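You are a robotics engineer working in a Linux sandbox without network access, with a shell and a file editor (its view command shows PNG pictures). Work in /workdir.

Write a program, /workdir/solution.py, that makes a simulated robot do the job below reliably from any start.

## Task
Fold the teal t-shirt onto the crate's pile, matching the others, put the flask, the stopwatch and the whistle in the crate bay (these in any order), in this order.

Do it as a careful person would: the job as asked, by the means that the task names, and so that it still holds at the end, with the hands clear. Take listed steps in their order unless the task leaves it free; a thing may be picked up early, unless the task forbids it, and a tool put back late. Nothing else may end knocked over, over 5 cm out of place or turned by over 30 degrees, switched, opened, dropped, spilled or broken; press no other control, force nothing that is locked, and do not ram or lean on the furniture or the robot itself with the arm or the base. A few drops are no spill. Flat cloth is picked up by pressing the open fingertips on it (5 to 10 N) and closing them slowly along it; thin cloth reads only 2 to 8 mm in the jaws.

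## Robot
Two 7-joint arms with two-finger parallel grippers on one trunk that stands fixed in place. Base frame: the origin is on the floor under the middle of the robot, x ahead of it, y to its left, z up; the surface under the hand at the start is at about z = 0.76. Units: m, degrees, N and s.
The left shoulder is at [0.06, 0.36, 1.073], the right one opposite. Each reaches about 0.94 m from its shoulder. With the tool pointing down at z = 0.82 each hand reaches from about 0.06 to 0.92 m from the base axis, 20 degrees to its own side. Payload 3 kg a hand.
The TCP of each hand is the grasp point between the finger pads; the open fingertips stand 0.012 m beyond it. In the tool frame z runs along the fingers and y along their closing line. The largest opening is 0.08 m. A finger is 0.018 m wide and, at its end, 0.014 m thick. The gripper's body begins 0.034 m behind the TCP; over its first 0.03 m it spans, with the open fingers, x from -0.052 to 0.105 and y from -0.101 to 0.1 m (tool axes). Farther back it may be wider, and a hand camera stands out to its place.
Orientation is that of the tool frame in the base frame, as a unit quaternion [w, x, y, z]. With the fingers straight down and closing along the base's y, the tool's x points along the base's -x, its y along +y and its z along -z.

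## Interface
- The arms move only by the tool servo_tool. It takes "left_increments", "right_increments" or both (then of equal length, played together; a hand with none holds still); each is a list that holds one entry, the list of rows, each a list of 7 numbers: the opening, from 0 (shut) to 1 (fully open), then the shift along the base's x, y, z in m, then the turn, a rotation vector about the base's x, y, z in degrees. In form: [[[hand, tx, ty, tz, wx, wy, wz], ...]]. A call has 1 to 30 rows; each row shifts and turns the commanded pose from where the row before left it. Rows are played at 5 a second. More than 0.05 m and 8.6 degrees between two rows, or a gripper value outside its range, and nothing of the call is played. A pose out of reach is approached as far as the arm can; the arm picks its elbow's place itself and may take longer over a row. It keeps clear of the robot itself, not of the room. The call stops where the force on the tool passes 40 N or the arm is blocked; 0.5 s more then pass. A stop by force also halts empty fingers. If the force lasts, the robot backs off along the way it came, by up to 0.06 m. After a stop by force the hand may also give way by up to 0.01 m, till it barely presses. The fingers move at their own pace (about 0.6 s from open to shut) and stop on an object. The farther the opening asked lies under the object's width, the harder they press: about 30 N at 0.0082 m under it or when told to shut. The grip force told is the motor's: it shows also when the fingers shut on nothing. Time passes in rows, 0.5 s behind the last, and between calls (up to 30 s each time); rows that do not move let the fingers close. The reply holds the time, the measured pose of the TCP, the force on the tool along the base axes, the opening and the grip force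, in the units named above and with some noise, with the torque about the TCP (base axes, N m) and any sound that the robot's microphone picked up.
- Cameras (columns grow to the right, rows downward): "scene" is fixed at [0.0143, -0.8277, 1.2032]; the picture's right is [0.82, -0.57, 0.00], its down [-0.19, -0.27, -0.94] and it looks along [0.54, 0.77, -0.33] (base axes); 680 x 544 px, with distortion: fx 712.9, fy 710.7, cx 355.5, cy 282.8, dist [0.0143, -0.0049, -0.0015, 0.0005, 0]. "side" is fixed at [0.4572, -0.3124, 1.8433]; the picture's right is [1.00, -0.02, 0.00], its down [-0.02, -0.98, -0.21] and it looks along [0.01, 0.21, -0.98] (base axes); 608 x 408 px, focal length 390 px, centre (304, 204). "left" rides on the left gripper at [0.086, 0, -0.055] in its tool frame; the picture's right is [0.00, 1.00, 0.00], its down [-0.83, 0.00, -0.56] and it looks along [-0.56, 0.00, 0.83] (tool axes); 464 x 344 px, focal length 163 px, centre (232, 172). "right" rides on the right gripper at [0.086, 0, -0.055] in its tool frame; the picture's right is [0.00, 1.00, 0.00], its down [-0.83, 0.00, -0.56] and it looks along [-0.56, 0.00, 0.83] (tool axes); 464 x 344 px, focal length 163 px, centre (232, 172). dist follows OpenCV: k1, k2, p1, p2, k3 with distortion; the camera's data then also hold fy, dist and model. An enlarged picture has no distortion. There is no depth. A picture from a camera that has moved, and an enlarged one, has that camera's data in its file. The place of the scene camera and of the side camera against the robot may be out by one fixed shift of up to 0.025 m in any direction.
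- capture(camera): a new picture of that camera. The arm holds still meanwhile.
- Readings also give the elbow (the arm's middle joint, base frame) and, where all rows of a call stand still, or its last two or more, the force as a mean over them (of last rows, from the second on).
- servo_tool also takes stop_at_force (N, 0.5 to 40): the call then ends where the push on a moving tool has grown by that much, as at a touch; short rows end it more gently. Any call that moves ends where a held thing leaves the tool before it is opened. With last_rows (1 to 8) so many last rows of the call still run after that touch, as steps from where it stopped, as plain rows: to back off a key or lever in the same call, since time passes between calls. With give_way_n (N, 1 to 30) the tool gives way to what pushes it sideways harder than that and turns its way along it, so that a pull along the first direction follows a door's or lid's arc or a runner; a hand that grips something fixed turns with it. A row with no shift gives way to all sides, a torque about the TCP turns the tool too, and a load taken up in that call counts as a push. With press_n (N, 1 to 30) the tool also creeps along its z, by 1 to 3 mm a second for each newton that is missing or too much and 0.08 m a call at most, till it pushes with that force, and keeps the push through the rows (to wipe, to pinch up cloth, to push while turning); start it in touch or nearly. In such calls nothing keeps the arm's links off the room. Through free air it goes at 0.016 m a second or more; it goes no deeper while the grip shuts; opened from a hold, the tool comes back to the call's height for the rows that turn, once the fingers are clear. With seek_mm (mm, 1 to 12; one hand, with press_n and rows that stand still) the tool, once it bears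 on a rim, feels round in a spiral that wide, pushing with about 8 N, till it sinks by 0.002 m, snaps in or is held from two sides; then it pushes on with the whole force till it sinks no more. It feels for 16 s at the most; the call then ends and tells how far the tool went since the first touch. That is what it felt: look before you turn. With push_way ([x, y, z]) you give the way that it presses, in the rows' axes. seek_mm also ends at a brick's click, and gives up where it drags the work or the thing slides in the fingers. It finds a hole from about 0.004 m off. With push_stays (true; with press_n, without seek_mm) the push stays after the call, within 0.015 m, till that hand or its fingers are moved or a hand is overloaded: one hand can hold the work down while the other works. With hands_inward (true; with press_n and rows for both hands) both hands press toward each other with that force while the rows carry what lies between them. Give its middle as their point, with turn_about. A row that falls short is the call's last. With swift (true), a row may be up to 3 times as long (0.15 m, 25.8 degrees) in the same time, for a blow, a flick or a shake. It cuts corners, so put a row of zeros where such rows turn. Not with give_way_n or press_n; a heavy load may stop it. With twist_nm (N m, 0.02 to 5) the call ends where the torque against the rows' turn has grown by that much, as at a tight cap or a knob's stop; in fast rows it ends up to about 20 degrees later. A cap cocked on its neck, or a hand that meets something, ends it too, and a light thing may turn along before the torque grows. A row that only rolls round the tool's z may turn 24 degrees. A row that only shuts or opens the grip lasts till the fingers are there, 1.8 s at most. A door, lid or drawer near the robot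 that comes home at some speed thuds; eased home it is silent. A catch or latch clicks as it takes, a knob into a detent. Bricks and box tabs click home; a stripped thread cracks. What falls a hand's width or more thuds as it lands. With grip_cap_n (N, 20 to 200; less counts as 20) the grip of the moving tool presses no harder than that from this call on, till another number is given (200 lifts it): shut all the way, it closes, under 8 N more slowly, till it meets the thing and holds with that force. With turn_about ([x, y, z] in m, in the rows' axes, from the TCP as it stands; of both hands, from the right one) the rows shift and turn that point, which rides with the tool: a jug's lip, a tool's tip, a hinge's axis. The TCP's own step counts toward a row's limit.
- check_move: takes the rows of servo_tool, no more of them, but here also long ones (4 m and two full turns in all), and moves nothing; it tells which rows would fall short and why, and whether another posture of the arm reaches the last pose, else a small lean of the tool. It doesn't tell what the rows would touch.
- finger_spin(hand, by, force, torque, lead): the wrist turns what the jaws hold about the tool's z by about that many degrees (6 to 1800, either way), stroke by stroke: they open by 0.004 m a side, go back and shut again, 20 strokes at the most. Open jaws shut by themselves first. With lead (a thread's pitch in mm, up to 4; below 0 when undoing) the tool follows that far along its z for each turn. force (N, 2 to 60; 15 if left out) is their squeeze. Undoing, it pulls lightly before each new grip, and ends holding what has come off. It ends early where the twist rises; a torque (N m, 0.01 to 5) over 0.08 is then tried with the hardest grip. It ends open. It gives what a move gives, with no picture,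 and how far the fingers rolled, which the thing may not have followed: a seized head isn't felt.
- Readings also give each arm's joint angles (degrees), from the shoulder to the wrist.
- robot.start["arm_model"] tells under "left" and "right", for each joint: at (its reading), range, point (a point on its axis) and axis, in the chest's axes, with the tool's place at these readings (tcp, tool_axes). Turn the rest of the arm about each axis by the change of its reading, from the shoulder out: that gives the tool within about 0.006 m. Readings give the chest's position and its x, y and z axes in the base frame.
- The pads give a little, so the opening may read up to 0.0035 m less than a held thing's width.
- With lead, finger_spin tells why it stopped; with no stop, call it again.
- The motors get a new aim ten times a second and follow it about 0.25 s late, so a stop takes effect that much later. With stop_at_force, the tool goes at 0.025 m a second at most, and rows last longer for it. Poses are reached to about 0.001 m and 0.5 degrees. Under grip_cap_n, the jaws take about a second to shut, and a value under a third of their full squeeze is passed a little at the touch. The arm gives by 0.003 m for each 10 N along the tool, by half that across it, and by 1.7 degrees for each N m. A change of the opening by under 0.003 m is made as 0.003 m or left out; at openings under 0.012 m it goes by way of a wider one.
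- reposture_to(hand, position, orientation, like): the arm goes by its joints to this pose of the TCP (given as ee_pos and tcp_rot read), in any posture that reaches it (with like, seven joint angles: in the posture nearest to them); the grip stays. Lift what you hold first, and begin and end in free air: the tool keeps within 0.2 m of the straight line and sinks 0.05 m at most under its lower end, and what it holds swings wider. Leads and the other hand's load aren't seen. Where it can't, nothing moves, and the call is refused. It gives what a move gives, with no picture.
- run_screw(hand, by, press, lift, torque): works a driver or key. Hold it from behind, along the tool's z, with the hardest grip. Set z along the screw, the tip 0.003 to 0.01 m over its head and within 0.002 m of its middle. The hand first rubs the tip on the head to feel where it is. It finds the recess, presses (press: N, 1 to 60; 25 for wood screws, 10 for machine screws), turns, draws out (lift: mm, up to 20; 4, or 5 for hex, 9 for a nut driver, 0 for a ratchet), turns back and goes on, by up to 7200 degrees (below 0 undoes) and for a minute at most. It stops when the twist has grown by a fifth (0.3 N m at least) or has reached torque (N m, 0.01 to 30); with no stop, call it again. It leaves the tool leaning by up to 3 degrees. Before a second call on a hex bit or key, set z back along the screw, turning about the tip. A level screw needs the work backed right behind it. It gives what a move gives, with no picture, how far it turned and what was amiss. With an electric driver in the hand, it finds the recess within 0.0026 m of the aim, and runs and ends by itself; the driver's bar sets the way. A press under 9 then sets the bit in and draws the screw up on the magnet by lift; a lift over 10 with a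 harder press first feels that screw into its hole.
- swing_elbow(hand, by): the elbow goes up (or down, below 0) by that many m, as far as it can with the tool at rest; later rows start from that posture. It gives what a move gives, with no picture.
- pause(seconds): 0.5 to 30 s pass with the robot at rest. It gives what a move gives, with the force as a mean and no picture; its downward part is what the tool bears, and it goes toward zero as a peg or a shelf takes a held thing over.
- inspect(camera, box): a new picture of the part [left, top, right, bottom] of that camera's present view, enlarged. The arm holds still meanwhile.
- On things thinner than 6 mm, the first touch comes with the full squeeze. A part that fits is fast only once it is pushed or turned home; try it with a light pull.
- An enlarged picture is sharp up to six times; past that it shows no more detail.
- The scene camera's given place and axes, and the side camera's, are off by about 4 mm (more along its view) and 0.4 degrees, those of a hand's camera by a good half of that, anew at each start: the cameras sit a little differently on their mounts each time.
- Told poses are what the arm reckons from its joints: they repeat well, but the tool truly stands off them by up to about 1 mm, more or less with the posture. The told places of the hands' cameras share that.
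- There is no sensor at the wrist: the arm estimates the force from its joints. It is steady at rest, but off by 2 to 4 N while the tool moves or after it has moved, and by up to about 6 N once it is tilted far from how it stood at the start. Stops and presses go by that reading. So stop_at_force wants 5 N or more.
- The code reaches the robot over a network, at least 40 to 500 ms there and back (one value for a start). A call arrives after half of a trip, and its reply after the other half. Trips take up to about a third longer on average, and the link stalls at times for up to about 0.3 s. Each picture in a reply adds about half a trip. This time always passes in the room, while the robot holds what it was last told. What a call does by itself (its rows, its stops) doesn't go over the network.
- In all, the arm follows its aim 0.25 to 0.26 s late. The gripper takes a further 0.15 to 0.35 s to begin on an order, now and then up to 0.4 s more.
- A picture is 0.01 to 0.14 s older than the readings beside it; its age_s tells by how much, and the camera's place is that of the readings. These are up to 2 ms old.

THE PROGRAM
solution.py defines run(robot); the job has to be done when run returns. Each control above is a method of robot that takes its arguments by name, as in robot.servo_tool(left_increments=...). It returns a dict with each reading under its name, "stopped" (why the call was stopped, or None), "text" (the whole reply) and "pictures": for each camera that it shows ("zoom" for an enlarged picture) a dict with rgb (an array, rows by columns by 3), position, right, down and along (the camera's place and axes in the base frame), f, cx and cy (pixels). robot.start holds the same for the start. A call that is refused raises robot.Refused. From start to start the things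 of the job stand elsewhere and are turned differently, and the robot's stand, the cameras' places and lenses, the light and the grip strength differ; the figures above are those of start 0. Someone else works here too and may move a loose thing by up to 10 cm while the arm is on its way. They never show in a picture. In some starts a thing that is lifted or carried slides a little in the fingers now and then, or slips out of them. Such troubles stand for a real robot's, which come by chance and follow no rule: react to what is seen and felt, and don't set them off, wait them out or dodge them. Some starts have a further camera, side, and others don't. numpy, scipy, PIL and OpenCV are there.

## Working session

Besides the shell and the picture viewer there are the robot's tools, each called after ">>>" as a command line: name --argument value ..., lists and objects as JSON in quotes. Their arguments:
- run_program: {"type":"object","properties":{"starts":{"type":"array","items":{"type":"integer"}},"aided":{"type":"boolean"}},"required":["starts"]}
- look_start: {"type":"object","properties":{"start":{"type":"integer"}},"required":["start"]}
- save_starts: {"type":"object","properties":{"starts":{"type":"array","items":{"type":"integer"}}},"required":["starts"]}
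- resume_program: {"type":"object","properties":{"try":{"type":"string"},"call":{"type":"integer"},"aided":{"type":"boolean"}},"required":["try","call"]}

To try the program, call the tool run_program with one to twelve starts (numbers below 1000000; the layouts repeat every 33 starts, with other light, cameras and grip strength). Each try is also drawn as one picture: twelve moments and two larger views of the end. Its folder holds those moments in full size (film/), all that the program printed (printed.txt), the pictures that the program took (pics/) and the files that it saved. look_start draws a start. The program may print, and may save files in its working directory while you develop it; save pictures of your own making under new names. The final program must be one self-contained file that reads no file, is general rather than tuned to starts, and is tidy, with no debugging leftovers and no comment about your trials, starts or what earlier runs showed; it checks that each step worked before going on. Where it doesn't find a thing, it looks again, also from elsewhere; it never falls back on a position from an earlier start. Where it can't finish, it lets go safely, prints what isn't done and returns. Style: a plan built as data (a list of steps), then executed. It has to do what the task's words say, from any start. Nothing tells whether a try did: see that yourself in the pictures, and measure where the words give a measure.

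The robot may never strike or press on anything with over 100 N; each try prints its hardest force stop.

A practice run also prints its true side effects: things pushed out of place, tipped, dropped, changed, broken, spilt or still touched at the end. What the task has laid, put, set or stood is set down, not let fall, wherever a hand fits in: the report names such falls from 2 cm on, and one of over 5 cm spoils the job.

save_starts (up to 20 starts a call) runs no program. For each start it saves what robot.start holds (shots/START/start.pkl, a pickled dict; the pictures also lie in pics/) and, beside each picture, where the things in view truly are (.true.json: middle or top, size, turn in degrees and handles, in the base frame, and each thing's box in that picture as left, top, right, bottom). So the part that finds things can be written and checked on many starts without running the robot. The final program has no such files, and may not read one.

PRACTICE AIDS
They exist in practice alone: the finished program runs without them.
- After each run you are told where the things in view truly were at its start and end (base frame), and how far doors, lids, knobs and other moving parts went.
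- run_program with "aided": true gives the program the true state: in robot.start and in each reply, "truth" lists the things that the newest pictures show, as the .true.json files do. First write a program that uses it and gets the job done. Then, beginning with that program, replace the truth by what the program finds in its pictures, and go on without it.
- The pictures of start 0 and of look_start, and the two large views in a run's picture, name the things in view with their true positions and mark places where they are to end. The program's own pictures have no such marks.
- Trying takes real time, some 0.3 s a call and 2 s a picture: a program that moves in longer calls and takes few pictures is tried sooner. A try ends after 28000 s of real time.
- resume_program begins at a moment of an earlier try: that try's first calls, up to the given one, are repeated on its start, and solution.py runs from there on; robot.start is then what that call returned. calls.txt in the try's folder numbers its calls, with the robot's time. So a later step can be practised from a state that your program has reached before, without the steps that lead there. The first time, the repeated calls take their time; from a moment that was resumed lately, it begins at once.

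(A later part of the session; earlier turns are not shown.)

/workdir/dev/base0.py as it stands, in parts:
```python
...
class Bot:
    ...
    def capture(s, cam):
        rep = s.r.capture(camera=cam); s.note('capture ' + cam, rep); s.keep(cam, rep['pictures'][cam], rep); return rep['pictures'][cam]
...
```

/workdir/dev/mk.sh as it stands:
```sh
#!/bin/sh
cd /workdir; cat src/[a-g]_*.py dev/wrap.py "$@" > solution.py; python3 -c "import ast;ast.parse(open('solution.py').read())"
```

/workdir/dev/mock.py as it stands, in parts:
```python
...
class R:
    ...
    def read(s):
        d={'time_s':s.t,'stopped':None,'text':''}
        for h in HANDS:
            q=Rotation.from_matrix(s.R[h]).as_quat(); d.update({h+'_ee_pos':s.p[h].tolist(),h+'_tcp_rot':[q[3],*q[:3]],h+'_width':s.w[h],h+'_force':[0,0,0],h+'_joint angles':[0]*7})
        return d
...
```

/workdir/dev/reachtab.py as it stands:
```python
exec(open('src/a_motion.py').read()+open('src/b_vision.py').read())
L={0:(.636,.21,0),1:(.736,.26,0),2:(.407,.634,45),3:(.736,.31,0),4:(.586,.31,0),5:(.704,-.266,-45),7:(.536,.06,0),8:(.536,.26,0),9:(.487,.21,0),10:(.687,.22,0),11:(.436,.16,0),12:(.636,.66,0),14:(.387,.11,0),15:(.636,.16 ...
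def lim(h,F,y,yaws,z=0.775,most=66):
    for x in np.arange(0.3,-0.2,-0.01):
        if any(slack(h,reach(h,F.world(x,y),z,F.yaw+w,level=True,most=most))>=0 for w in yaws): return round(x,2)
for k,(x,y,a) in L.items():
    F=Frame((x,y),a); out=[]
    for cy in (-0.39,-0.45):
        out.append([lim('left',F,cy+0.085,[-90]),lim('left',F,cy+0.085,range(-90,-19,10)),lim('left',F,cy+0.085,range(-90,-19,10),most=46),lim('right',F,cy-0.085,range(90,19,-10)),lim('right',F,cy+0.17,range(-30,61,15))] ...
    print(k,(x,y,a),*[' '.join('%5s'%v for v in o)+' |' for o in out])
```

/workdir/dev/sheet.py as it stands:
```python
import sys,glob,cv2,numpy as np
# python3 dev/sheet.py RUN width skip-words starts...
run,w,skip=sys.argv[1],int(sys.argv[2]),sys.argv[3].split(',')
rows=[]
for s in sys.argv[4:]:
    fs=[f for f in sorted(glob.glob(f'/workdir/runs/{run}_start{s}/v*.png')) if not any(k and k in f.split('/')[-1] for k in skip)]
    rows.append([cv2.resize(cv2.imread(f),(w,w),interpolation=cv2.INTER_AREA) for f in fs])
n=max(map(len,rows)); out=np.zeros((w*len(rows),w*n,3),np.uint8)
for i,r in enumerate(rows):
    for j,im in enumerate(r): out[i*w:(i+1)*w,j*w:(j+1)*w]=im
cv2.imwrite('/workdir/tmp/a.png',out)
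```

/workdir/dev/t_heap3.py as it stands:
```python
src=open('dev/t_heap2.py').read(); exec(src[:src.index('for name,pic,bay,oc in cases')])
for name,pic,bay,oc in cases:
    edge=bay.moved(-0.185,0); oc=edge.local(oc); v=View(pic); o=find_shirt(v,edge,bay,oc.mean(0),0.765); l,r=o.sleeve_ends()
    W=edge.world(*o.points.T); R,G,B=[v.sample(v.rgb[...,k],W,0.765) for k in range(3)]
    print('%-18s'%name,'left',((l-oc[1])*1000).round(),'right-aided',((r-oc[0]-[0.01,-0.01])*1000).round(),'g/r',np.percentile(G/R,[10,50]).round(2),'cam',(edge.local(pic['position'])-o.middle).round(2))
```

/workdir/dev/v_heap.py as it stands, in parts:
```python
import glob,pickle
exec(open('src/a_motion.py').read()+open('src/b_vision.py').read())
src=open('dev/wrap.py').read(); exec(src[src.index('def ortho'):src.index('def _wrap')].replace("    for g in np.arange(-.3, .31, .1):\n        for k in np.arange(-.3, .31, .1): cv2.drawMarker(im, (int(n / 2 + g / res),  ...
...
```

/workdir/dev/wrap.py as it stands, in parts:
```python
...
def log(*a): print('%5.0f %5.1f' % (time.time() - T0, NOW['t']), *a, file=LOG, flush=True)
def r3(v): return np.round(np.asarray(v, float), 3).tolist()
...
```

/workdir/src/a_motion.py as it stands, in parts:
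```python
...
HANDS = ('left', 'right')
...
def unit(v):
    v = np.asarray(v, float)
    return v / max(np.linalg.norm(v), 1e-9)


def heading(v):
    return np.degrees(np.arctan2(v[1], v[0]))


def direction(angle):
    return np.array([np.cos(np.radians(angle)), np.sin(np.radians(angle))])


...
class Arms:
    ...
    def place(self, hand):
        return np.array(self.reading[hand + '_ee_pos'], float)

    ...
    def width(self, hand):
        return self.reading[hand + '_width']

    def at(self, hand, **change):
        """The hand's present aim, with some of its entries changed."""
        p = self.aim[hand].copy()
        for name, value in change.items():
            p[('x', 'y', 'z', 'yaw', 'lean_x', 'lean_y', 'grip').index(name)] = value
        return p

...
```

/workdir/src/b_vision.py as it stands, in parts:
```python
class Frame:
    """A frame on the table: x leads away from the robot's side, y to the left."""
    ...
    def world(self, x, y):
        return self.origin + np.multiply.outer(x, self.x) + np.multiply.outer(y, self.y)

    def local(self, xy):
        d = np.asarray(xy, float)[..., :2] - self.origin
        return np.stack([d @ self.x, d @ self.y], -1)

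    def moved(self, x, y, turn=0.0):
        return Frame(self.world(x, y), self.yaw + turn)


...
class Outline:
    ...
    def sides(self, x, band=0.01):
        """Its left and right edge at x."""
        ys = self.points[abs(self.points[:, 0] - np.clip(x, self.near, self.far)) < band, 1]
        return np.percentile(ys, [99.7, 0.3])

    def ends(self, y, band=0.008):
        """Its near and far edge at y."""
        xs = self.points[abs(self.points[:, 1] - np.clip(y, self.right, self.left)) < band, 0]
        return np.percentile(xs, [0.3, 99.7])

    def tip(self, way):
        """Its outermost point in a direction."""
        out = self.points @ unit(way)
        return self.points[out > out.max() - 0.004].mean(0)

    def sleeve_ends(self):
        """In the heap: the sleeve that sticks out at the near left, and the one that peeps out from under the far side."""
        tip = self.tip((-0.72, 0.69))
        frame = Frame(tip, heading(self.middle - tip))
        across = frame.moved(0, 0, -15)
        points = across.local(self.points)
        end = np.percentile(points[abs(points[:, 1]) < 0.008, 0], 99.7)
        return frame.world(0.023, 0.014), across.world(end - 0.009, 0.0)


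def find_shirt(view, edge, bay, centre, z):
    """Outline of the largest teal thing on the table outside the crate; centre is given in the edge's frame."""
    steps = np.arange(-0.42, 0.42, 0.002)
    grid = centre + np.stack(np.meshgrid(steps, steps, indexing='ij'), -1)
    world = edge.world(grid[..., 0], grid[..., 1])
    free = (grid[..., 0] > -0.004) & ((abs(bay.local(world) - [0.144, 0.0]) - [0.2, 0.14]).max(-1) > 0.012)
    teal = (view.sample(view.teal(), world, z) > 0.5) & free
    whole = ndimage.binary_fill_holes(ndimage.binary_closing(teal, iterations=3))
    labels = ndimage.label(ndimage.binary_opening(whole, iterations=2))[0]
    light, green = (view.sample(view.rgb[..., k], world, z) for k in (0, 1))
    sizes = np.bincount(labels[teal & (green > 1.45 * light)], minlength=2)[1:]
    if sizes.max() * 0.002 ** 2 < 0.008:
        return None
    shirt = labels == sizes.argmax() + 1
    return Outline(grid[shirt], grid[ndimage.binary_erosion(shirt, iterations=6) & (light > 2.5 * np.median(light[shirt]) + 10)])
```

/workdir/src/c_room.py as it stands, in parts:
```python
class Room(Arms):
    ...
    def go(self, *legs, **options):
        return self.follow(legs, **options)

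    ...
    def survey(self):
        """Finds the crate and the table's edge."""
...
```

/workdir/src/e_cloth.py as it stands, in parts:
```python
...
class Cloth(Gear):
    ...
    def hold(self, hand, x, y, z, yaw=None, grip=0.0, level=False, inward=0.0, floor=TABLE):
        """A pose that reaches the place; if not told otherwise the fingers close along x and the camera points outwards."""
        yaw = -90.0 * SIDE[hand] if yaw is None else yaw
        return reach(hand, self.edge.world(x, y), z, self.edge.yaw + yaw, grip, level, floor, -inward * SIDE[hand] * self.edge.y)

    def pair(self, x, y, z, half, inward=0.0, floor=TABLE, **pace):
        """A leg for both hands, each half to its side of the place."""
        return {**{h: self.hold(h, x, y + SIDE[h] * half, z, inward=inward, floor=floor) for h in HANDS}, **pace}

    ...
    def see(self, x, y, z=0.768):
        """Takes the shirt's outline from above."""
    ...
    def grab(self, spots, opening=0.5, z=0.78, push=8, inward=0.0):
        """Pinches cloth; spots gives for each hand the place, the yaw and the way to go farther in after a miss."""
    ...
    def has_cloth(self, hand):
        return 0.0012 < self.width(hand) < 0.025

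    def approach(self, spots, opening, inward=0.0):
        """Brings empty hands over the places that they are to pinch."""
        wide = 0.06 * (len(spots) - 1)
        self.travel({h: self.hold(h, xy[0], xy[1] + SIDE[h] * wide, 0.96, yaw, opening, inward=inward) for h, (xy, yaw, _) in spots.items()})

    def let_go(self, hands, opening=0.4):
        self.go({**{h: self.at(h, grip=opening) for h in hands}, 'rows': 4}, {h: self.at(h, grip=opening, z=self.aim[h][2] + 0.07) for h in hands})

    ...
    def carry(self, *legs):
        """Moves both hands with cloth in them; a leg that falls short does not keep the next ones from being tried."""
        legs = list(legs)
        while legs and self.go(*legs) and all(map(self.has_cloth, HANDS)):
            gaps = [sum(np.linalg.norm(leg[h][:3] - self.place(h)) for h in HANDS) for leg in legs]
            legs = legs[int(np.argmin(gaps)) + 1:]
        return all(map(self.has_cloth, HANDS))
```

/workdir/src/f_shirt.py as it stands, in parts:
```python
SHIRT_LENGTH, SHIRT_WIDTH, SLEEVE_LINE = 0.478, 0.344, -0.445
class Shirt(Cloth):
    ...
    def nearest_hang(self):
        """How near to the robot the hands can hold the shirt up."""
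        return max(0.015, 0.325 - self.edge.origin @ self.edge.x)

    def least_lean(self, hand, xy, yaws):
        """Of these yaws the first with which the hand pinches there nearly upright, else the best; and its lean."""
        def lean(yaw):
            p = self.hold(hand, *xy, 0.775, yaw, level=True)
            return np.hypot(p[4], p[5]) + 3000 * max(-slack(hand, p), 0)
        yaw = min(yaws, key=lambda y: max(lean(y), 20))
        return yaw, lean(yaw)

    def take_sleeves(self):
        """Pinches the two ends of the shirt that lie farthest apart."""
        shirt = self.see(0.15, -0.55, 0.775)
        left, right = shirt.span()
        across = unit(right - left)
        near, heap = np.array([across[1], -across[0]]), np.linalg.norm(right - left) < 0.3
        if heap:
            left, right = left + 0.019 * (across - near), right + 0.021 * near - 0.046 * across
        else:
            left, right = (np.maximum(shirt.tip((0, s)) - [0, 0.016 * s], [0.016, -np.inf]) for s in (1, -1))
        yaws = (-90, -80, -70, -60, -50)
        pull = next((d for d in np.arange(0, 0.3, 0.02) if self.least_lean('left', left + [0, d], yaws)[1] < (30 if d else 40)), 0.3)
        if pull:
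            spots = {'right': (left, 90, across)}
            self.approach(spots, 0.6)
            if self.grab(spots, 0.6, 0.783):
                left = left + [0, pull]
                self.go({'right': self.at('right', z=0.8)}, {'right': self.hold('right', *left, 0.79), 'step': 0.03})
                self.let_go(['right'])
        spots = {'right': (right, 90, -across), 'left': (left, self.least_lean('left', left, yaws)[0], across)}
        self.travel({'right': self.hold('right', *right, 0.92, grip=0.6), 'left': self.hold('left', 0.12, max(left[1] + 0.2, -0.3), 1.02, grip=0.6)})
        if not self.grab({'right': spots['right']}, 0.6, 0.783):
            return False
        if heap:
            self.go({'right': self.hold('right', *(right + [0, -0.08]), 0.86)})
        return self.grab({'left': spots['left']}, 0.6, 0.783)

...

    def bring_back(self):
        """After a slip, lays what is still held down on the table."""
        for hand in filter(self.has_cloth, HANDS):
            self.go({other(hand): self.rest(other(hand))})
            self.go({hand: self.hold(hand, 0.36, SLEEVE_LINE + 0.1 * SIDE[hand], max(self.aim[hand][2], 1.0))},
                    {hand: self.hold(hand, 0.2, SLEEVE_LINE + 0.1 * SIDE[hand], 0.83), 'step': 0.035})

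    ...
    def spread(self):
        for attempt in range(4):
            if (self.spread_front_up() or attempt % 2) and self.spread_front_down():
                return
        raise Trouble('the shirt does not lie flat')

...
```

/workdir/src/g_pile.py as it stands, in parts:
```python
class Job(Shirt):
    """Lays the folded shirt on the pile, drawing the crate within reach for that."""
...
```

```bash
cd /workdir && python3 - <<'E'
import re
p='src/f_shirt.py'; s=open(p).read()
a=s.index('    def take_sleeves(self):'); b=s.index('    def bring_back(self):')
s=s[:a]+'''    def fetch(self, xy, yaws):
        """With the right hand, draws a place of the shirt to where the left hand reaches it; gives that place."""
        pull = next((d for d in np.arange(0, 0.3, 0.02) if self.least_lean('left', xy + [0, d], yaws)[1] < (30 if d else 46)), 0.3)
        spots = {'right': (xy, 90, (0, -1))}
        if pull:
            self.approach(spots, 0.45)
            if self.grab(spots, 0.45, 0.783):
                xy = xy + [0, pull]
                self.go({'right': self.at('right', z=0.8)}, {'right': self.hold('right', *xy, 0.79), 'step': 0.03})
                self.let_go(['right'])
        return xy

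    def take_sleeves(self, heaped):
        """Pinches the sleeves in the heap or, once that is undone, the shirt's left and right ends."""
        shirt = self.see(0.15, -0.55)
        if heaped:
            left, right = self.see(*(shirt.middle - [0, 0.04]), 0.765).sleeve_ends()
        else:
            left, right = (np.maximum(shirt.tip((0, s)) - [0, 0.014 * s], [0.016, -np.inf]) for s in (1, -1))
        across, yaws = unit(right - left), (-90, -80, -70, -60, -50)
        spots = {'right': (right, 90, -across)}
        if self.least_lean('left', left, yaws)[1] > 46:
            return False
        spots['left'] = (left, self.least_lean('left', left, yaws)[0], across)
        self.approach(spots, 0.6)
        if not self.grab({'right': spots['right']}, 0.6, 0.783):
            return False
        if left[1] - right[1] < 0.14:
            self.go({'right': self.hold('right', right[0], left[1] - 0.16, 0.8)})
        if not self.grab({'left': spots['left']}, 0.45, 0.783):
            return False
        self.go({'right': self.hold('right', right[0], right[1] - 0.06, 0.86), 'left': self.hold('left', left[0], left[1] + 0.02, 0.86, spots['left'][1])})
        return True

    def spread_front_up(self, heaped):
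        """Hangs the shirt by its sleeves and draws it away over the table; tells whether the hem then lies straight."""
        if self.take_sleeves(heaped):
            x = self.nearest_hang()
            path = ((0.07, 1.05, 0.17), (0.0, 1.13, 0.225), (0.0, 1.04, 0.225), (0.04, 0.94, 0.225), (0.17, 0.85, 0.225), (0.315, 0.82, 0.225))
            if not self.carry(*(self.pair(x + ahead, SLEEVE_LINE, z, half) for ahead, z, half in path)):
                self.bring_back()
        self.let_go(HANDS, 0.7)
        shirt = self.see(0.19, SLEEVE_LINE)
        widths = [-np.diff(shirt.sides(shirt.near + x))[0] for x in (0.035, 0.1)]
        return all(abs(w - SHIRT_WIDTH) < 0.022 for w in widths)

'''+s[b:]
s=s.replace("if (self.spread_front_up() or attempt % 2) and","if (self.spread_front_up(attempt == 0) or attempt % 2) and")
open(p,'w').write(s)
p='src/e_cloth.py'; s=open(p).read()
s=s.replace("0.0012 < self.width(hand) < 0.025","0.0012 < self.width(hand) < 0.016"); open(p,'w').write(s)
p='src/b_vision.py'; s=open(p).read()
s=s.replace("frame.moved(0, 0, -15)","frame.moved(0, 0, -16)").replace("end - 0.009, 0.0","end - 0.010, 0.0"); open(p,'w').write(s)
E
python3 dev/t_heap3.py | tail -6; cat dev/places.py | head -20; grep -h "SEEN" runs/013_start*/log.txt | grep -n "" | head -0; for s in 1 16 8 26 27 29; do grep -m1 SEEN runs/013_start$s/log.txt | cut -c1-70; done; ls shots | wc -l
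```

```text
013/1              left [-7.  2.] right-aided [ 1. -8.] g/r [1.79 2.24] cam [-0.08  0.05]
013/16             left [-8. -1.] right-aided [-0. -4.] g/r [1.7  2.16] cam [-0.02  0.02]
013/8              left [-5. -0.] right-aided [ 1. -8.] g/r [1.69 2.27] cam [0.01 0.06]
013/26             left [-6. -1.] right-aided [ -2. -12.] g/r [1.62 2.16] cam [0.05 0.15]
013/27             left [-4. -1.] right-aided [ 2. -8.] g/r [1.62 2.15] cam [0.04 0.11]
013/29             left [-5. -1.] right-aided [  1. -16.] g/r [1.67 2.24] cam [0.03 0.15]
exec(''.join(open(f).read() for f in sorted(__import__('glob').glob('src/[a-g]_*.py'))))
exec([l for l in open('dev/reachtab.py') if l.startswith('L=')][0])
for k,(x,y,a) in L.items():
    j=Job.__new__(Job); j.bay=Frame((x,y),a); j.edge=j.bay.moved(-.185,0)
    yy,hem=j.folding_place()
    print(k,(x,y,a),'line',yy,'hem %.3f'%hem,'end %.3f'%j.farthest(lambda x:j.pair(x,yy,0.8,0.075,12)),'crate',j.crate_shift().round(3),'hang %.2f'%j.nearest_hang(),'top leans',[j.hold(h,max(.03,hem-.42),yy+SIDE[h]*.075,.775,level=True,inward=12)[4:6].round().tolist() for h in HANDS])
   27  10.2 SEEN x [0.058, 0.256] y [-0.498, -0.712] sides [[-496, -66
   29  11.5 SEEN x [0.034, 0.238] y [-0.478, -0.674] sides [[-478, -62
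   28   9.9 SEEN x [0.048, 0.248] y [-0.506, -0.72] sides [[-506, -666
   28  11.4 SEEN x [0.012, 0.214] y [-0.598, -0.812] sides [[-598, -75
   42  15.7 SEEN x [0.016, 0.218] y [-0.556, -0.768] sides [[-556, -71
   34  13.5 SEEN x [0.028, 0.226] y [-0.588, -0.814] sides [[-588, -77
36
```

```bash
cd /workdir && cat > dev/t_left.py <<'E'
import json,glob
exec(''.join(open(f).read() for f in sorted(glob.glob('src/[a-g]_*.py'))))
exec([l for l in open('dev/reachtab.py') if l.startswith('L=')][0])
for k in range(33):
    T={}
    for f in glob.glob(f'shots/{k}/**/*.true.json',recursive=True):
        d=json.load(open(f)); 
        for t in (d if isinstance(d,list) else d.get('things',d.values())): T[t.get('name')]=t
    if k==0: print(T.keys(), T.get('teal t-shirt'))
    c=T.get('squad crate'); s=T.get('teal t-shirt')
    if not c or not s: print(k,'?'); continue
    j=Job.__new__(Job); yaw=c['yaw'] if 'yaw' in c else 0
    x,y,a=L.get(k) or L[{19:1,21:1,22:1,13:3,6:4,31:8,30:26}[k]]
    j.bay=Frame((x,y),a); j.edge=j.bay.moved(-.185,0)
    oc=j.edge.local(np.array(s['outer_corners'] if 'outer_corners' in s else [[0,0]]*4))
    l,r=oc[3]+[-.006,0],oc[2]+[.01,-.01]
    print(k,(x,y,a),'l',l.round(3),'r',r.round(3),np.round(j.least_lean('left',l,(-90,-80,-70,-60,-50)),0),np.round(j.least_lean('right',r,(90,)),0))
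E
python3 dev/t_left.py
```

```text
dict_keys(['teal t-shirt', 'flask', 'crate bay', 'stopwatch', 'whistle', 'gear board', 'squad crate', 'folded teal t-shirt', 'table box right latch']) {'name': 'teal t-shirt', 'centre': [0.562, -0.477, 0.79], 'corners': [[0.54, -0.58, 0.773], [0.67, -0.526, 0.766], [0.574, -0.377, 0.769], [0.481, -0.371, 0.775]], 'top_z': 0.848, 'own_corners': [[0.487, -0.447, 0.762], [0.548, -0.504, 0.765], [0.54, -0.56, 0.761], [0.518, -0.381, 0.761]], 'lies_open': 0.18, 'neck': [0.658, -0.513, 0.769]}
0 (0.636, 0.21, 0) l [-0.457 -0.21 ] r [-0.441 -0.22 ] [-90.   0.] [90.  0.]
1 (0.736, 0.26, 0) l [-0.557 -0.26 ] r [-0.541 -0.27 ] [-90.   0.] [90.  0.]
2 ?
3 ?
4 (0.586, 0.31, 0) l [-0.407 -0.31 ] r [-0.391 -0.32 ] [-90.   0.] [90.  0.]
5 ?
6 (0.586, 0.31, 0) l [-0.407 -0.31 ] r [-0.391 -0.32 ] [-90.   0.] [90.  0.]
7 (0.536, 0.06, 0) l [-0.357 -0.06 ] r [-0.341 -0.07 ] [-90.   0.] [90.  0.]
8 (0.536, 0.26, 0) l [-0.357 -0.26 ] r [-0.341 -0.27 ] [-90.   0.] [90.  0.]
9 (0.487, 0.21, 0) l [-0.308 -0.21 ] r [-0.292 -0.22 ] [-90.   0.] [90.  0.]
10 (0.687, 0.22, 0) l [-0.508 -0.22 ] r [-0.492 -0.23 ] [-90.   0.] [90.  0.]
11 (0.436, 0.16, 0) l [-0.257 -0.16 ] r [-0.241 -0.17 ] [-90.   0.] [90.  0.]
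12 ?
13 ?
14 (0.387, 0.11, 0) l [-0.208 -0.11 ] r [-0.192 -0.12 ] [-90.   0.] [90.  0.]
15 (0.636, 0.16, 0) l [-0.457 -0.16 ] r [-0.441 -0.17 ] [-90.   0.] [90.  0.]
16 (0.686, 0.26, 0) l [-0.507 -0.26 ] r [-0.491 -0.27 ] [-90.   0.] [90.  0.]Traceback (most recent call last):
  File "/workdir/dev/t_left.py", line 13, in <module>
    x,y,a=L.get(k) or L[{19:1,21:1,22:1,13:3,6:4,31:8,30:26}[k]]
                        ~~~~~~~~~~~~~~~~~~~~~~~~~~~~~~~~~~~~^^^
KeyError: 17
```

```bash
cd /workdir && cat > dev/layouts.py <<'E'
L={0:(.636,.21,0),1:(.736,.26,0),2:(.407,.634,45),3:(.736,.31,0),4:(.586,.31,0),5:(.704,-.266,-45),7:(.536,.06,0),8:(.536,.26,0),9:(.487,.21,0),10:(.687,.22,0),11:(.436,.16,0),12:(.636,.66,0),14:(.387,.11,0),15:(.636,.16,0),16:(.686,.26,0),17:(.686,.21,0),18:(.486,.2,0),20:(.436,.06,0),23:(.586,.21,0),24:(.686,.41,0),25:(.74,-.30,-45),26:(.636,.26,0),27:(.386,.01,0),28:(.436,-.14,0),29:(.436,.26,0),32:(.486,.31,0)}
for a,b in {19:1,21:1,22:1,13:3,6:4,31:8,30:26}.items(): L[a]=L[b]
L=dict(sorted(L.items()))
E
python3 - <<'E'
s=open('/workdir/dev/t_left.py').read()
s=s.replace("exec([l for l in open('dev/reachtab.py') if l.startswith('L=')][0])","exec(open('dev/layouts.py').read())").replace("L.get(k) or L[{19:1,21:1,22:1,13:3,6:4,31:8,30:26}[k]]","L[k]").replace("'outer_corners'","'own_corners'").replace("if not c or not s","if not s").replace("yaw=c['yaw'] if 'yaw' in c else 0","").replace("if k==0","if k==-1").replace("oc=j.edge.local(np.array(s['own_corners'] if 'own_corners' in s else [[0,0]]*4))","oc=j.edge.local(np.array(s['own_corners']))").replace("l,r=oc[3]+[-.006,0],oc[2]+[.01,-.01]","l,r=oc[2:][np.argsort(-oc[2:,1])]; r=r+[.01,-.01]")
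open('/workdir/dev/t_left.py','w').write(s)
E
python3 dev/t_left.py
```

```text
0 (0.636, 0.21, 0) l [ 0.067 -0.591] r [ 0.099 -0.78 ] [-60.  63.] [90.  0.]
1 (0.736, 0.26, 0) l [ 0.1  -0.52] r [ 0.152 -0.705] [-50.  22.] [90.  0.]
2 (0.407, 0.634, 45) l [ 0.105 -0.483] r [ 0.121 -0.673] [-90.   0.] [ 90. 338.]
3 (0.736, 0.31, 0) l [ 0.079 -0.543] r [ 0.112 -0.732] [-90.  14.] [90.  0.]
4 (0.586, 0.31, 0) l [ 0.076 -0.501] r [ 0.135 -0.684] [-90.   0.] [90.  0.]
5 (0.704, -0.266, -45) l [ 0.135 -0.513] r [ 0.208 -0.692] [-50. 407.] [90.  0.]
6 (0.586, 0.31, 0) l [ 0.101 -0.513] r [ 0.172 -0.693] [-90.   0.] [90.  0.]
7 (0.536, 0.06, 0) l [ 0.049 -0.517] r [ 0.123 -0.696] [-70. 103.] [90.  0.]
8 (0.536, 0.26, 0) l [ 0.092 -0.52 ] r [ 0.145 -0.705] [-90.   0.] [90.  0.]
9 (0.487, 0.21, 0) l [ 0.075 -0.592] r [ 0.129 -0.777] [-90.   6.] [90.  0.]
10 (0.687, 0.22, 0) l [ 0.061 -0.599] r [ 0.134 -0.778] [-60. 130.] [90.  0.]
11 (0.436, 0.16, 0) l [ 0.053 -0.522] r [ 0.139 -0.695] [-90.   0.] [90.  0.]
12 (0.636, 0.66, 0) l [ 0.069 -0.512] r [ 0.124 -0.696] [-90.   0.] [90.  0.]
13 (0.736, 0.31, 0) l [ 0.113 -0.477] r [ 0.119 -0.667] [-90.   4.] [90.  0.]
14 (0.387, 0.11, 0) l [ 0.051 -0.6  ] r [ 0.12 -0.78] [-80.  64.] [90.  0.]
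15 (0.636, 0.16, 0) l [ 0.065 -0.596] r [ 0.118 -0.781] [-60. 199.] [90.  0.]
16 (0.686, 0.26, 0) l [ 0.058 -0.492] r [ 0.135 -0.669] [-90.   0.] [90.  0.]
17 (0.686, 0.21, 0) l [ 0.079 -0.605] r [ 0.109 -0.794] [-60. 198.] [90.  0.]
18 (0.486, 0.2, 0) l [ 0.087 -0.562] r [ 0.117 -0.751] [-90.   0.] [90.  0.]
19 (0.736, 0.26, 0) l [ 0.059 -0.581] r [ 0.102 -0.768] [-50.  75.] [90.  0.]
20 (0.436, 0.06, 0) l [ 0.117 -0.517] r [ 0.166 -0.703] [-70.  68.] [90.  0.]
21 (0.736, 0.26, 0) l [ 0.076 -0.516] r [ 0.17  -0.685] [-90.  20.] [90.  0.]
22 (0.736, 0.26, 0) l [ 0.054 -0.577] r [ 0.103 -0.763] [-50.  57.] [90.  0.]
23 (0.586, 0.21, 0) l [ 0.125 -0.497] r [ 0.164 -0.685] [-90.   2.] [90.  0.]
24 (0.686, 0.41, 0) l [ 0.07  -0.518] r [ 0.133 -0.701] [-90.   0.] [90.  0.]
25 (0.74, -0.3, -45) l [ 0.063 -0.617] r [ 0.124 -0.8  ] [-50. 514.] [90.  0.]
26 (0.636, 0.26, 0) l [ 0.053 -0.611] r [ 0.111 -0.795] [-90.  18.] [90.  0.]
27 (0.386, 0.01, 0) l [ 0.058 -0.572] r [ 0.113 -0.756] [-80. 275.] [90.  0.]
28 (0.436, -0.14, 0) l [ 0.061 -0.506] r [ 0.106 -0.693] [-80. 553.] [90.  0.]
29 (0.436, 0.26, 0) l [ 0.077 -0.604] r [ 0.115 -0.792] [-90.   0.] [90.  0.]
30 (0.636, 0.26, 0) l [ 0.082 -0.561] r [ 0.112 -0.75 ] [-90.   8.] [90.  0.]
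31 (0.536, 0.26, 0) l [ 0.053 -0.6  ] r [ 0.134 -0.775] [-90.   0.] [90.  0.]
32 (0.486, 0.31, 0) l [ 0.094 -0.477] r [ 0.136 -0.665] [-90.   0.] [90.  0.]
```

```bash
cd /workdir && python3 - <<'E'
p='src/b_vision.py'; s=open(p).read()
a=s.index('    def sleeve_ends(self):'); b=s.index('def find_shirt(')
s=s[:a]+'''    def rim(self, place, way, inset):
        """Where a line through the place leaves it in a direction, less the inset."""
        line = Frame(place, heading(way))
        along, aside = line.local(self.points).T
        return line.world(np.percentile(along[abs(aside) < max(0.008, abs(aside).min() + 0.003)], 99.7) - inset, 0.0)

    def sleeve_ends(self):
        """In the heap: the sleeve that sticks out at the near left, and the one that peeps out from under the far side."""
        tip = self.tip((-0.72, 0.69))
        frame = Frame(tip, heading(self.middle - tip))
        return frame.world(0.023, 0.014), self.rim(tip, direction(frame.yaw - 16), 0.01)


'''+s[b:]
open(p,'w').write(s)
p='src/f_shirt.py'; s=open(p).read()
a=s.index('    def fetch(self'); b=s.index('    def spread_front_up(')
s=s[:a]+'''    def fetch(self, xy):
        """With the right hand, draws a place of the shirt to where the left hand reaches it; tells whether that was needed."""
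        pull = next((d for d in np.arange(0, 0.4, 0.02) if self.least_lean('left', xy + [0, d])[1] < (30 if d else 42)), 0.4)
        spots = {'right': (xy, 90, (0, -1))}
        if pull:
            self.approach(spots, 0.45)
            if self.grab(spots, 0.45, 0.783):
                self.go({'right': self.at('right', z=0.79)}, {'right': self.hold('right', *(xy + [0, pull + 0.01]), 0.785), 'step': 0.03})
                self.let_go(['right'])
        return bool(pull)

    def take_sleeves(self, heaped):
        """Pinches the sleeves in the heap or, once that is undone, the shirt's left and right ends."""
        shirt = self.see(0.15, -0.55)
        if heaped:
            left, right = self.see(*(shirt.middle - [0, 0.04]), 0.765).sleeve_ends()
        else:
            left, right = (np.maximum(shirt.tip((0, s)) - [0, 0.014 * s], [0.016, -np.inf]) for s in (1, -1))
        across = unit(right - left)
        if self.fetch(left):
            shirt = self.see(*(shirt.middle - [0, 0.02]), 0.765)
            left, right = shirt.tip((0, 1)) - [0, 0.016], shirt.rim(right, across, 0.01)
        spots = {'right': (right, 90, -across), 'left': (left, self.least_lean('left', left)[0], across)}
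        self.approach(spots, 0.5)
        if not self.grab({'right': spots['right']}, 0.6, 0.783):
            return False
        if left[1] - right[1] < 0.15:
            self.go({'right': self.hold('right', right[0], left[1] - 0.17, 0.8)})
        if not self.grab({'left': spots['left']}, 0.45, 0.783):
            return False
        self.go({'right': self.hold('right', *(right - [0, 0.05]), 0.86), 'left': self.hold('left', *(left + [0, 0.03]), 0.86, spots['left'][1])})
        return True

'''+s[b:]
s=s.replace("def least_lean(self, hand, xy, yaws):","def least_lean(self, hand, xy, yaws=(-90, -80, -70, -60, -50)):")
open(p,'w').write(s)
E
cat > dev/f2.py <<'E'
def run(robot):
    j = Job(robot); j.survey()
    def corners(tag):
        for t in j.robot.capture(camera='right').get('truth', []):
            if t['name'] == 'teal t-shirt': log('TRUE', tag, r3(j.edge.local(np.array(t['own_corners']))), r3(j.edge.local(t['neck'])))
    _g = Job.grab
    def grab(s, spots, *a, **k):
        corners('before'); log('GRAB', {h: r3(v[0]) for h, v in spots.items()}); return _g(s, spots, *a, **k)
    Job.grab = grab
    try: j.spread_front_up(True); corners('end')
    except Exception: log(traceback.format_exc())
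E
sh dev/mk.sh dev/f2.py && grep -n "truth" dev/base0.py | head -3
```

```text
20:        for t in rep.get('truth', []):
42:        pickle.dump({'pic': pic, 'truth': rep.get('truth'), 'read': {k: v for k, v in s.last.items() if k not in ('pictures', 'truth')}}, open('%02d_%s.pkl' % (s.n, name), 'wb'))
52:def truth(rep, name):
```

>>> run_program --starts '[1,8,10,15,7,29]' --aided true

```text
start 1: the program ran to its end; ended at 52 s after 25 calls; force stops 0; side effects: none; picture: runs/014_start1/film.png
truly, at the start (base frame, m): teal t-shirt middle [0.706, -0.35, 0.79], its own corners (two of the hem, then the upper outer ends) [[0.628, -0.329, 0.762], [0.694, -0.379, 0.765], [0.693, -0.435, 0.761], [0.651, -0.26, 0.761]], the middle of its top edge [0.805, -0.375, 0.769], 18% lying open; flask middle [0.623, 0.324, 0.836], turned -101.0 degrees; crate bay top [0.736, 0.26, 0.768], turned -90.0 degrees; stopwatch middle [0.62, 0.234, 0.778], turned -93.0 degrees; whistle middle [0.611, 0.145, 0.778], turned -81.0 degrees; gear board middle [0.618, 0.231, 0.764], turned -93.0 degrees; table box right latch middle [0.79, 0.671, 0.879], turned to 148.0 degrees (shut 0.0, open 150.0); squad crate middle [0.88, 0.26, 0.787], turned -90.0 degrees
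truly, at the end (base frame, m): teal t-shirt middle [0.796, -0.17, 0.766], its own corners (two of the hem, then the upper outer ends) [[0.592, 0.012, 0.771], [0.579, -0.327, 0.774], [0.881, -0.413, 0.769], [0.883, 0.045, 0.78]], the middle of its top edge [0.764, -0.178, 0.762], 68% lying open; flask middle [0.623, 0.324, 0.836], turned -101.0 degrees; crate bay top [0.736, 0.26, 0.768], turned -90.0 degrees; stopwatch middle [0.62, 0.234, 0.778], turned -93.0 degrees; whistle middle [0.611, 0.145, 0.778], turned -81.0 degrees
truly, parts that move: table box right latch turns from 0 (shut) to 150 (open) degrees: 148 at the start, 148 to 148 on the way, 148 at the end; kitchen scale tare button slides from 0 (shut) to 2 (open) mm: -0 at the start, -0 to -0 on the way, -0 at the end; dial turns from 0 (shut) to 355 (open) degrees: 0 at the start, 0 to 0 on the way, 0 at the end; table box carry handle turns from 0 (shut) to 92 (open) degrees: -0 at the start, -0 to -0 on the way, -0 at the end

start 8: the program ran to its end; ended at 69 s after 31 calls; force stops 0; side effects: none; picture: runs/014_start8/film.png
truly, at the start (base frame, m): teal t-shirt middle [0.498, -0.35, 0.79], its own corners (two of the hem, then the upper outer ends) [[0.42, -0.329, 0.762], [0.487, -0.378, 0.765], [0.486, -0.435, 0.761], [0.443, -0.26, 0.761]], the middle of its top edge [0.597, -0.375, 0.769], 18% lying open; flask middle [0.417, 0.323, 0.836], turned -101.0 degrees; crate bay top [0.536, 0.26, 0.768], turned -90.0 degrees; stopwatch middle [0.414, 0.233, 0.778], turned -93.0 degrees; whistle middle [0.406, 0.143, 0.778], turned -81.0 degrees; squad crate middle [0.68, 0.26, 0.787], turned -90.0 degrees; folded teal t-shirt middle [0.732, 0.264, 0.799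], turned -89.0 degrees; gear board middle [0.413, 0.23, 0.764], turned -93.0 degrees; folded teal t-shirt middle [0.73, 0.261, 0.778], turned -91.0 degrees; table box right latch middle [0.583, 0.658, 0.879], turned to 148.0 degrees (shut 0.0, open 150.0)
truly, at the end (base frame, m): teal t-shirt middle [0.57, -0.322, 0.784], its own corners (two of the hem, then the upper outer ends) [[0.475, -0.344, 0.762], [0.657, -0.409, 0.771], [0.555, -0.27, 0.797], [0.454, -0.275, 0.761]], the middle of its top edge [0.631, -0.37, 0.762], 25% lying open; flask middle [0.417, 0.323, 0.836], turned -101.0 degrees; crate bay top [0.536, 0.26, 0.768], turned -90.0 degrees; stopwatch middle [0.414, 0.233, 0.778], turned -93.0 degrees; whistle middle [0.406, 0.143, 0.778], turned -81.0 degrees; table box right latch middle [0.583, 0.658, 0.879], turned to 148.0 degrees (shut 0.0, open 150.0); gear board middle [0.413, 0.23, 0.764], turned -93.0 degrees
truly, parts that move: table box right latch turns from 0 (shut) to 150 (open) degrees: 148 at the start, 148 to 148 on the way, 148 at the end; kitchen scale tare button slides from 0 (shut) to 2 (open) mm: -0 at the start, -0 to -0 on the way, -0 at the end; dial turns from 0 (shut) to 355 (open) degrees: 0 at the start, 0 to 0 on the way, 0 at the end; table box carry handle turns from 0 (shut) to 92 (open) degrees: -0 at the start, -0 to -0 on the way, -0 at the end

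start 10: the program ran to its end; ended at 81 s after 31 calls; force stops 0; side effects: none; picture: runs/014_start10/film.png
truly, at the start (base frame, m): teal t-shirt middle [0.628, -0.461, 0.79], its own corners (two of the hem, then the upper outer ends) [[0.549, -0.45, 0.762], [0.62, -0.491, 0.765], [0.626, -0.548, 0.761], [0.563, -0.379, 0.761]], the middle of its top edge [0.729, -0.475, 0.769], 18% lying open; flask middle [0.561, 0.271, 0.836], turned -97.0 degrees; crate bay top [0.687, 0.22, 0.768], turned -90.0 degrees; stopwatch middle [0.564, 0.182, 0.778], turned -89.0 degrees; whistle middle [0.562, 0.092, 0.778], turned -77.0 degrees; gear board middle [0.563, 0.179, 0.764], turned -89.0 degrees; squad crate middle [0.831, 0.221, 0.787], turned -90.0 degrees; folded teal t-shirt middle [0.883, 0.225, 0.799], turned -89.0 degrees; folded teal t-shirt middle [0.881, 0.222, 0.778], turned -90.0 degrees; table box right latch middle [0.66, 0.645, 0.879], turned to 148.0 degrees (shut 0.0, open 150.0)
truly, at the end (base frame, m): teal t-shirt middle [0.754, -0.2, 0.766], its own corners (two of the hem, then the upper outer ends) [[0.55, -0.018, 0.772], [0.54, -0.361, 0.772], [0.84, -0.451, 0.761], [0.851, 0.014, 0.765]], the middle of its top edge [0.72, -0.211, 0.762], 68% lying open; flask middle [0.561, 0.271, 0.836], turned -97.0 degrees; crate bay top [0.687, 0.22, 0.768], turned -90.0 degrees; stopwatch middle [0.564, 0.182, 0.778], turned -89.0 degrees; whistle middle [0.562, 0.092, 0.778], turned -77.0 degrees; table box right latch middle [0.66, 0.645, 0.879], turned to 148.0 degrees (shut 0.0, open 150.0)
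truly, parts that move: table box right latch turns from 0 (shut) to 150 (open) degrees: 148 at the start, 148 to 148 on the way, 148 at the end; kitchen scale tare button slides from 0 (shut) to 2 (open) mm: -0 at the start, -0 to -0 on the way, -0 at the end; dial turns from 0 (shut) to 355 (open) degrees: 0 at the start, 0 to 0 on the way, 0 at the end; table box carry handle turns from 0 (shut) to 92 (open) degrees: -0 at the start, -0 to -0 on the way, -0 at the end

start 15: the program ran to its end; ended at 67 s after 31 calls; force stops 0; side effects: none; picture: runs/014_start15/film.png
truly, at the start (base frame, m): teal t-shirt middle [0.571, -0.526, 0.79], its own corners (two of the hem, then the upper outer ends) [[0.493, -0.505, 0.762], [0.56, -0.554, 0.765], [0.559, -0.611, 0.761], [0.516, -0.436, 0.761]], the middle of its top edge [0.67, -0.55, 0.769], 18% lying open; flask middle [0.498, 0.123, 0.836], turned 73.0 degrees; crate bay top [0.636, 0.16, 0.768], turned -90.0 degrees; stopwatch middle [0.51, 0.212, 0.778], turned 81.0 degrees; whistle middle [0.527, 0.3, 0.778], turned 93.0 degrees; gear board middle [0.512, 0.215, 0.764], turned 81.0 degrees; squad crate middle [0.78, 0.16, 0.787], turned -90.0 degrees; folded teal t-shirt middle [0.832, 0.164, 0.799], turned -89.0 degrees; folded teal t-shirt middle [0.83, 0.161, 0.778], turned -91.0 degrees; table box right latch middle [0.594, 0.544, 0.879], turned to 148.0 degrees (shut 0.0, open 150.0)
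truly, at the end (base frame, m): teal t-shirt middle [0.695, -0.259, 0.766], its own corners (two of the hem, then the upper outer ends) [[0.492, -0.07, 0.768], [0.478, -0.418, 0.771], [0.777, -0.516, 0.763], [0.796, -0.052, 0.775]], the middle of its top edge [0.664, -0.269, 0.762], 69% lying open; flask middle [0.498, 0.123, 0.836], turned 73.0 degrees; crate bay top [0.636, 0.16, 0.768], turned -90.0 degrees; stopwatch middle [0.51, 0.212, 0.778], turned 81.0 degrees; whistle middle [0.527, 0.3, 0.778], turned 93.0 degrees; table box right latch middle [0.594, 0.544, 0.879], turned to 148.0 degrees (shut 0.0, open 150.0)
truly, parts that move: table box right latch turns from 0 (shut) to 150 (open) degrees: 148 at the start, 148 to 148 on the way, 148 at the end; kitchen scale tare button slides from 0 (shut) to 2 (open) mm: -0 at the start, -0 to -0 on the way, -0 at the end; dial turns from 0 (shut) to 355 (open) degrees: 0 at the start, 0 to 0 on the way, 0 at the end; table box carry handle turns from 0 (shut) to 92 (open) degrees: -0 at the start, -0 to -0 on the way, -0 at the end

start 7: the program ran to its end; ended at 85 s after 34 calls; force stops 0; side effects: none; picture: runs/014_start7/film.png
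truly, at the start (base frame, m): teal t-shirt middle [0.465, -0.539, 0.79], its own corners (two of the hem, then the upper outer ends) [[0.386, -0.528, 0.762], [0.458, -0.569, 0.765], [0.464, -0.626, 0.761], [0.4, -0.457, 0.761]], the middle of its top edge [0.567, -0.552, 0.769], 18% lying open; flask middle [0.41, 0.132, 0.836], turned -99.0 degrees; crate bay top [0.536, 0.06, 0.768], turned -90.0 degrees; stopwatch middle [0.41, 0.042, 0.778], turned -91.0 degrees; whistle middle [0.405, -0.048, 0.778], turned -79.0 degrees; folded teal t-shirt middle [0.732, 0.064, 0.799], turned -89.0 degrees; folded teal t-shirt middle [0.73, 0.061, 0.778], turned -91.0 degrees; squad crate middle [0.68, 0.06, 0.787], turned -90.0 degrees; gear board middle [0.409, 0.039, 0.764], turned -91.0 degrees; table box right latch middle [0.475, 0.477, 0.879], turned to 148.0 degrees (shut 0.0, open 150.0)
truly, at the end (base frame, m): teal t-shirt middle [0.609, -0.374, 0.768], its own corners (two of the hem, then the upper outer ends) [[0.402, -0.2, 0.774], [0.398, -0.54, 0.772], [0.685, -0.62, 0.764], [0.699, -0.164, 0.782]], the middle of its top edge [0.586, -0.368, 0.762], 68% lying open; flask middle [0.41, 0.132, 0.836], turned -99.0 degrees; crate bay top [0.536, 0.06, 0.768], turned -90.0 degrees; stopwatch middle [0.41, 0.042, 0.778], turned -91.0 degrees; whistle middle [0.405, -0.048, 0.778], turned -79.0 degrees; table box right latch middle [0.475, 0.477, 0.879], turned to 148.0 degrees (shut 0.0, open 150.0); storage box middle [0.528, 0.642, 0.84], turned -108.0 degrees
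truly, parts that move: table box right latch turns from 0 (shut) to 150 (open) degrees: 148 at the start, 148 to 148 on the way, 148 at the end; kitchen scale tare button slides from 0 (shut) to 2 (open) mm: -0 at the start, -0 to -0 on the way, -0 at the end; dial turns from 0 (shut) to 355 (open) degrees: 0 at the start, 0 to 0 on the way, 0 at the end; table box carry handle turns from 0 (shut) to 92 (open) degrees: -0 at the start, -0 to -0 on the way, -0 at the end

start 29: the program ran to its end; ended at 78 s after 33 calls; force stops 0; side effects: none; picture: runs/014_start29/film.png
truly, at the start (base frame, m): teal t-shirt middle [0.375, -0.438, 0.79], its own corners (two of the hem, then the upper outer ends) [[0.299, -0.411, 0.762], [0.361, -0.466, 0.765], [0.356, -0.522, 0.761], [0.328, -0.344, 0.761]], the middle of its top edge [0.472, -0.471, 0.769], 18% lying open; flask middle [0.32, 0.311, 0.836], turned -98.0 degrees; crate bay top [0.436, 0.26, 0.768], turned -90.0 degrees; stopwatch middle [0.321, 0.221, 0.778], turned -90.0 degrees; whistle middle [0.317, 0.131, 0.778], turned -78.0 degrees; folded teal t-shirt middle [0.632, 0.264, 0.799], turned -89.0 degrees; squad crate middle [0.58, 0.26, 0.787], turned -90.0 degrees; folded teal t-shirt middle [0.63, 0.261, 0.778], turned -91.0 degrees; table box right latch middle [0.48, 0.652, 0.879], turned to 148.0 degrees (shut 0.0, open 150.0); gear board middle [0.32, 0.218, 0.764], turned -90.0 degrees
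truly, at the end (base frame, m): teal t-shirt middle [0.573, -0.224, 0.779], its own corners (two of the hem, then the upper outer ends) [[0.588, 0.006, 0.762], [0.397, -0.268, 0.774], [0.438, -0.272, 0.777], [0.745, -0.268, 0.761]], the middle of its top edge [0.611, -0.234, 0.761], 40% lying open; flask middle [0.32, 0.311, 0.836], turned -98.0 degrees; crate bay top [0.436, 0.26, 0.768], turned -90.0 degrees; stopwatch middle [0.321, 0.221, 0.778], turned -90.0 degrees; whistle middle [0.317, 0.131, 0.778], turned -78.0 degrees; table box right latch middle [0.48, 0.652, 0.879], turned to 148.0 degrees (shut 0.0, open 150.0)
truly, parts that move: table box right latch turns from 0 (shut) to 150 (open) degrees: 148 at the start, 148 to 148 on the way, 148 at the end; kitchen scale tare button slides from 0 (shut) to 2 (open) mm: -0 at the start, -0 to -0 on the way, -0 at the end; dial turns from 0 (shut) to 355 (open) degrees: 0 at the start, 0 to 0 on the way, 0 at the end
```

```bash
cd /workdir; for s in 1 8 10 15 7 29; do echo == $s; grep -E "TRUE|GRAB|PINCH|STOP|=" runs/014_start$s/log.txt | cut -c1-170; done; python3 dev/sheet.py 014 330 survey,find_bay,search 1 8 10 15 7 29
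```

```text
== 1
   41  19.3 TRUE before [[0.08, -0.583], [0.146, -0.633], [0.145, -0.689], [0.103, -0.514]] [0.257, -0.629]
   41  19.3 GRAB {'right': [0.158, -0.703]}
  145  27.4 PINCH right w0.0037 z0.7743 lean[0. 0.] yaw90
  149  27.4 TRUE before [[0.08, -0.583], [0.145, -0.633], [0.159, -0.689], [0.103, -0.514]] [0.257, -0.63]
  149  27.4 GRAB {'left': [0.095, -0.508]}
  333  38.1 PINCH left w0.0077 z0.7756 lean[  7. -19.] yaw-70
  367  39.6 = take_sleeves True
  504  51.4 = spread_front_up True
  505  51.4 TRUE end [[0.044, -0.242], [0.031, -0.581], [0.333, -0.667], [0.335, -0.209]] [0.216, -0.432]
== 8
   42  21.0 TRUE before [[0.067, -0.589], [0.133, -0.639], [0.132, -0.696], [0.091, -0.52]] [0.244, -0.637]
   42  21.0 GRAB {'right': [0.145, -0.711]}
  131  28.6 PINCH right w0.0035 z0.7742 lean[0. 0.] yaw90
  136  28.6 TRUE before [[0.067, -0.589], [0.132, -0.64], [0.146, -0.693], [0.091, -0.52]] [0.244, -0.637]
  136  28.6 GRAB {'left': [0.085, -0.519]}
  169  30.6 STOPPED short of the goal {'left': [0.075, 0.07], 'right': []} ['left hand out of reach, approached as far as the arm can: row 3 (row 3: the arm would meet th
  210  34.0 PINCH left w0.0000 z0.8664 lean[-0.  0.] yaw-90
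  227  35.0 STOPPED short of the goal {'left': [0.064, 0.062], 'right': []} ['left hand out of reach, approached as far as the arm can: row 2 (row 2: the arm would meet t
  282  38.8 PINCH left w0.0000 z0.8079 lean[-0.  0.] yaw-90
  302  40.1 STOPPED short of the goal {'left': [0.056, 0.054], 'right': []} ['left hand out of reach, approached as far as the arm can: row 1 (row 1: the arm would meet t
  447  48.6 PINCH left w0.0017 z0.7767 lean[0. 0.] yaw-90
  480  50.3 = take_sleeves True
  694  68.2 = spread_front_up False
  695  68.2 TRUE end [[0.122, -0.604], [0.303, -0.671], [0.202, -0.531], [0.101, -0.535]] [0.278, -0.632]
== 10
   36  18.9 TRUE before [[0.045, -0.672], [0.116, -0.713], [0.122, -0.77], [0.059, -0.601]] [0.225, -0.697]
   36  18.9 GRAB {'right': [0.051, -0.597]}
  207  29.9 PINCH right w0.0080 z0.7779 lean[0. 0.] yaw90
  300  43.4 TRUE before [[0.031, -0.629], [0.091, -0.683], [0.108, -0.748], [0.053, -0.552]] [0.21, -0.675]
  300  43.4 GRAB {'right': [0.12, -0.755]}
  375  51.9 PINCH right w0.0038 z0.7741 lean[0. 0.] yaw90
  383  51.9 TRUE before [[0.031, -0.629], [0.091, -0.683], [0.121, -0.743], [0.053, -0.552]] [0.21, -0.675]
  383  51.9 GRAB {'left': [0.049, -0.552]}
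  560  62.9 PINCH left w0.0077 z0.7767 lean[  7. -19.] yaw-70
  609  65.1 = take_sleeves True
  754  79.3 = spread_front_up True
  756  79.3 TRUE end [[0.046, -0.24], [0.036, -0.583], [0.336, -0.673], [0.347, -0.208]] [0.216, -0.433]
== 15
   33  15.4 TRUE before [[0.044, -0.67], [0.111, -0.719], [0.11, -0.776], [0.067, -0.601]] [0.221, -0.715]
   33  15.4 GRAB {'right': [0.059, -0.593]}
   98  20.6 PINCH right w0.0080 z0.7769 lean[0. 0.] yaw90
  188  33.7 TRUE before [[0.033, -0.624], [0.089, -0.68], [0.105, -0.756], [0.057, -0.531]] [0.207, -0.678]
  188  33.7 GRAB {'right': [0.113, -0.758]}
  254  41.0 PINCH right w0.0045 z0.7744 lean[0. 0.] yaw90
  258  41.0 TRUE before [[0.033, -0.624], [0.089, -0.68], [0.114, -0.75], [0.057, -0.531]] [0.207, -0.679]
  258  41.0 GRAB {'left': [0.05, -0.527]}
  439  52.0 PINCH left w0.0075 z0.7765 lean[  3. -18.] yaw-80
  468  53.4 = take_sleeves True
  606  66.7 = spread_front_up True
  607  66.7 TRUE end [[0.043, -0.235], [0.029, -0.583], [0.328, -0.681], [0.347, -0.217]] [0.215, -0.434]
== 7
   37  17.9 TRUE before [[0.035, -0.588], [0.107, -0.629], [0.113, -0.686], [0.049, -0.517]] [0.216, -0.612]
   37  17.9 GRAB {'right': [0.043, -0.511]}
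  225  29.5 PINCH right w0.0076 z0.7777 lean[0. 0.] yaw90
  319  44.8 TRUE before [[0.027, -0.567], [0.091, -0.614], [0.112, -0.677], [0.044, -0.487]] [0.208, -0.598]
  319  44.8 GRAB {'right': [0.122, -0.68]}
  389  53.7 PINCH right w0.0056 z0.7750 lean[0. 0.] yaw90
  394  53.7 TRUE before [[0.027, -0.566], [0.091, -0.615], [0.121, -0.677], [0.044, -0.487]] [0.208, -0.599]
  394  53.7 GRAB {'left': [0.045, -0.485]}
  582  64.8 PINCH left w0.0084 z0.7769 lean[  4. -22.] yaw-80
  608  66.3 = take_sleeves True
  736  81.2 = spread_front_up True
  737  81.2 TRUE end [[0.051, -0.26], [0.047, -0.6], [0.334, -0.68], [0.348, -0.224]] [0.235, -0.428]
== 29
   49  24.8 TRUE before [[0.053, -0.67], [0.115, -0.724], [0.111, -0.78], [0.081, -0.603]] [0.226, -0.728]
   49  24.8 GRAB {'right': [0.124, -0.799]}
  143  35.8 PINCH right w0.0041 z0.7745 lean[0. 0.] yaw90
  151  35.8 TRUE before [[0.053, -0.67], [0.115, -0.724], [0.124, -0.78], [0.081, -0.603]] [0.226, -0.729]
  151  35.8 GRAB {'left': [0.074, -0.601]}
  188  38.8 STOPPED short of the goal {'left': [0.051, 0.046], 'right': []} ['left hand out of reach, approached as far as the arm can: row 3 (row 3: the arm would meet t
  248  43.1 PINCH left w0.0000 z0.8702 lean[-0. -0.] yaw-90
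  275  45.0 STOPPED short of the goal {'left': [0.04, 0.038], 'right': []} ['left hand out of reach, approached as far as the arm can: row 2 (row 2: the arm would meet th
  325  48.3 PINCH left w0.0000 z0.7961 lean[ 0. -0.] yaw-90
  350  49.9 STOPPED short of the goal {'left': [0.033, 0.03], 'right': []} ['left hand out of reach, approached as far as the arm can: row 1 (row 1: the arm would meet th
  427  54.5 PINCH left w0.0015 z0.7767 lean[-0. -0.] yaw-90
  459  56.1 = take_sleeves True
  608  64.2 STOPPED stopped in row 7 (left hand): the held thing left the tool; the commanded pose is now the measured one {'left': [0.323], 'right': []} ['stopped in row
  715  74.5 = spread_front_up False
  717  74.5 TRUE end [[0.338, -0.25], [0.15, -0.526], [0.191, -0.53], [0.498, -0.523]] [0.363, -0.49]
```

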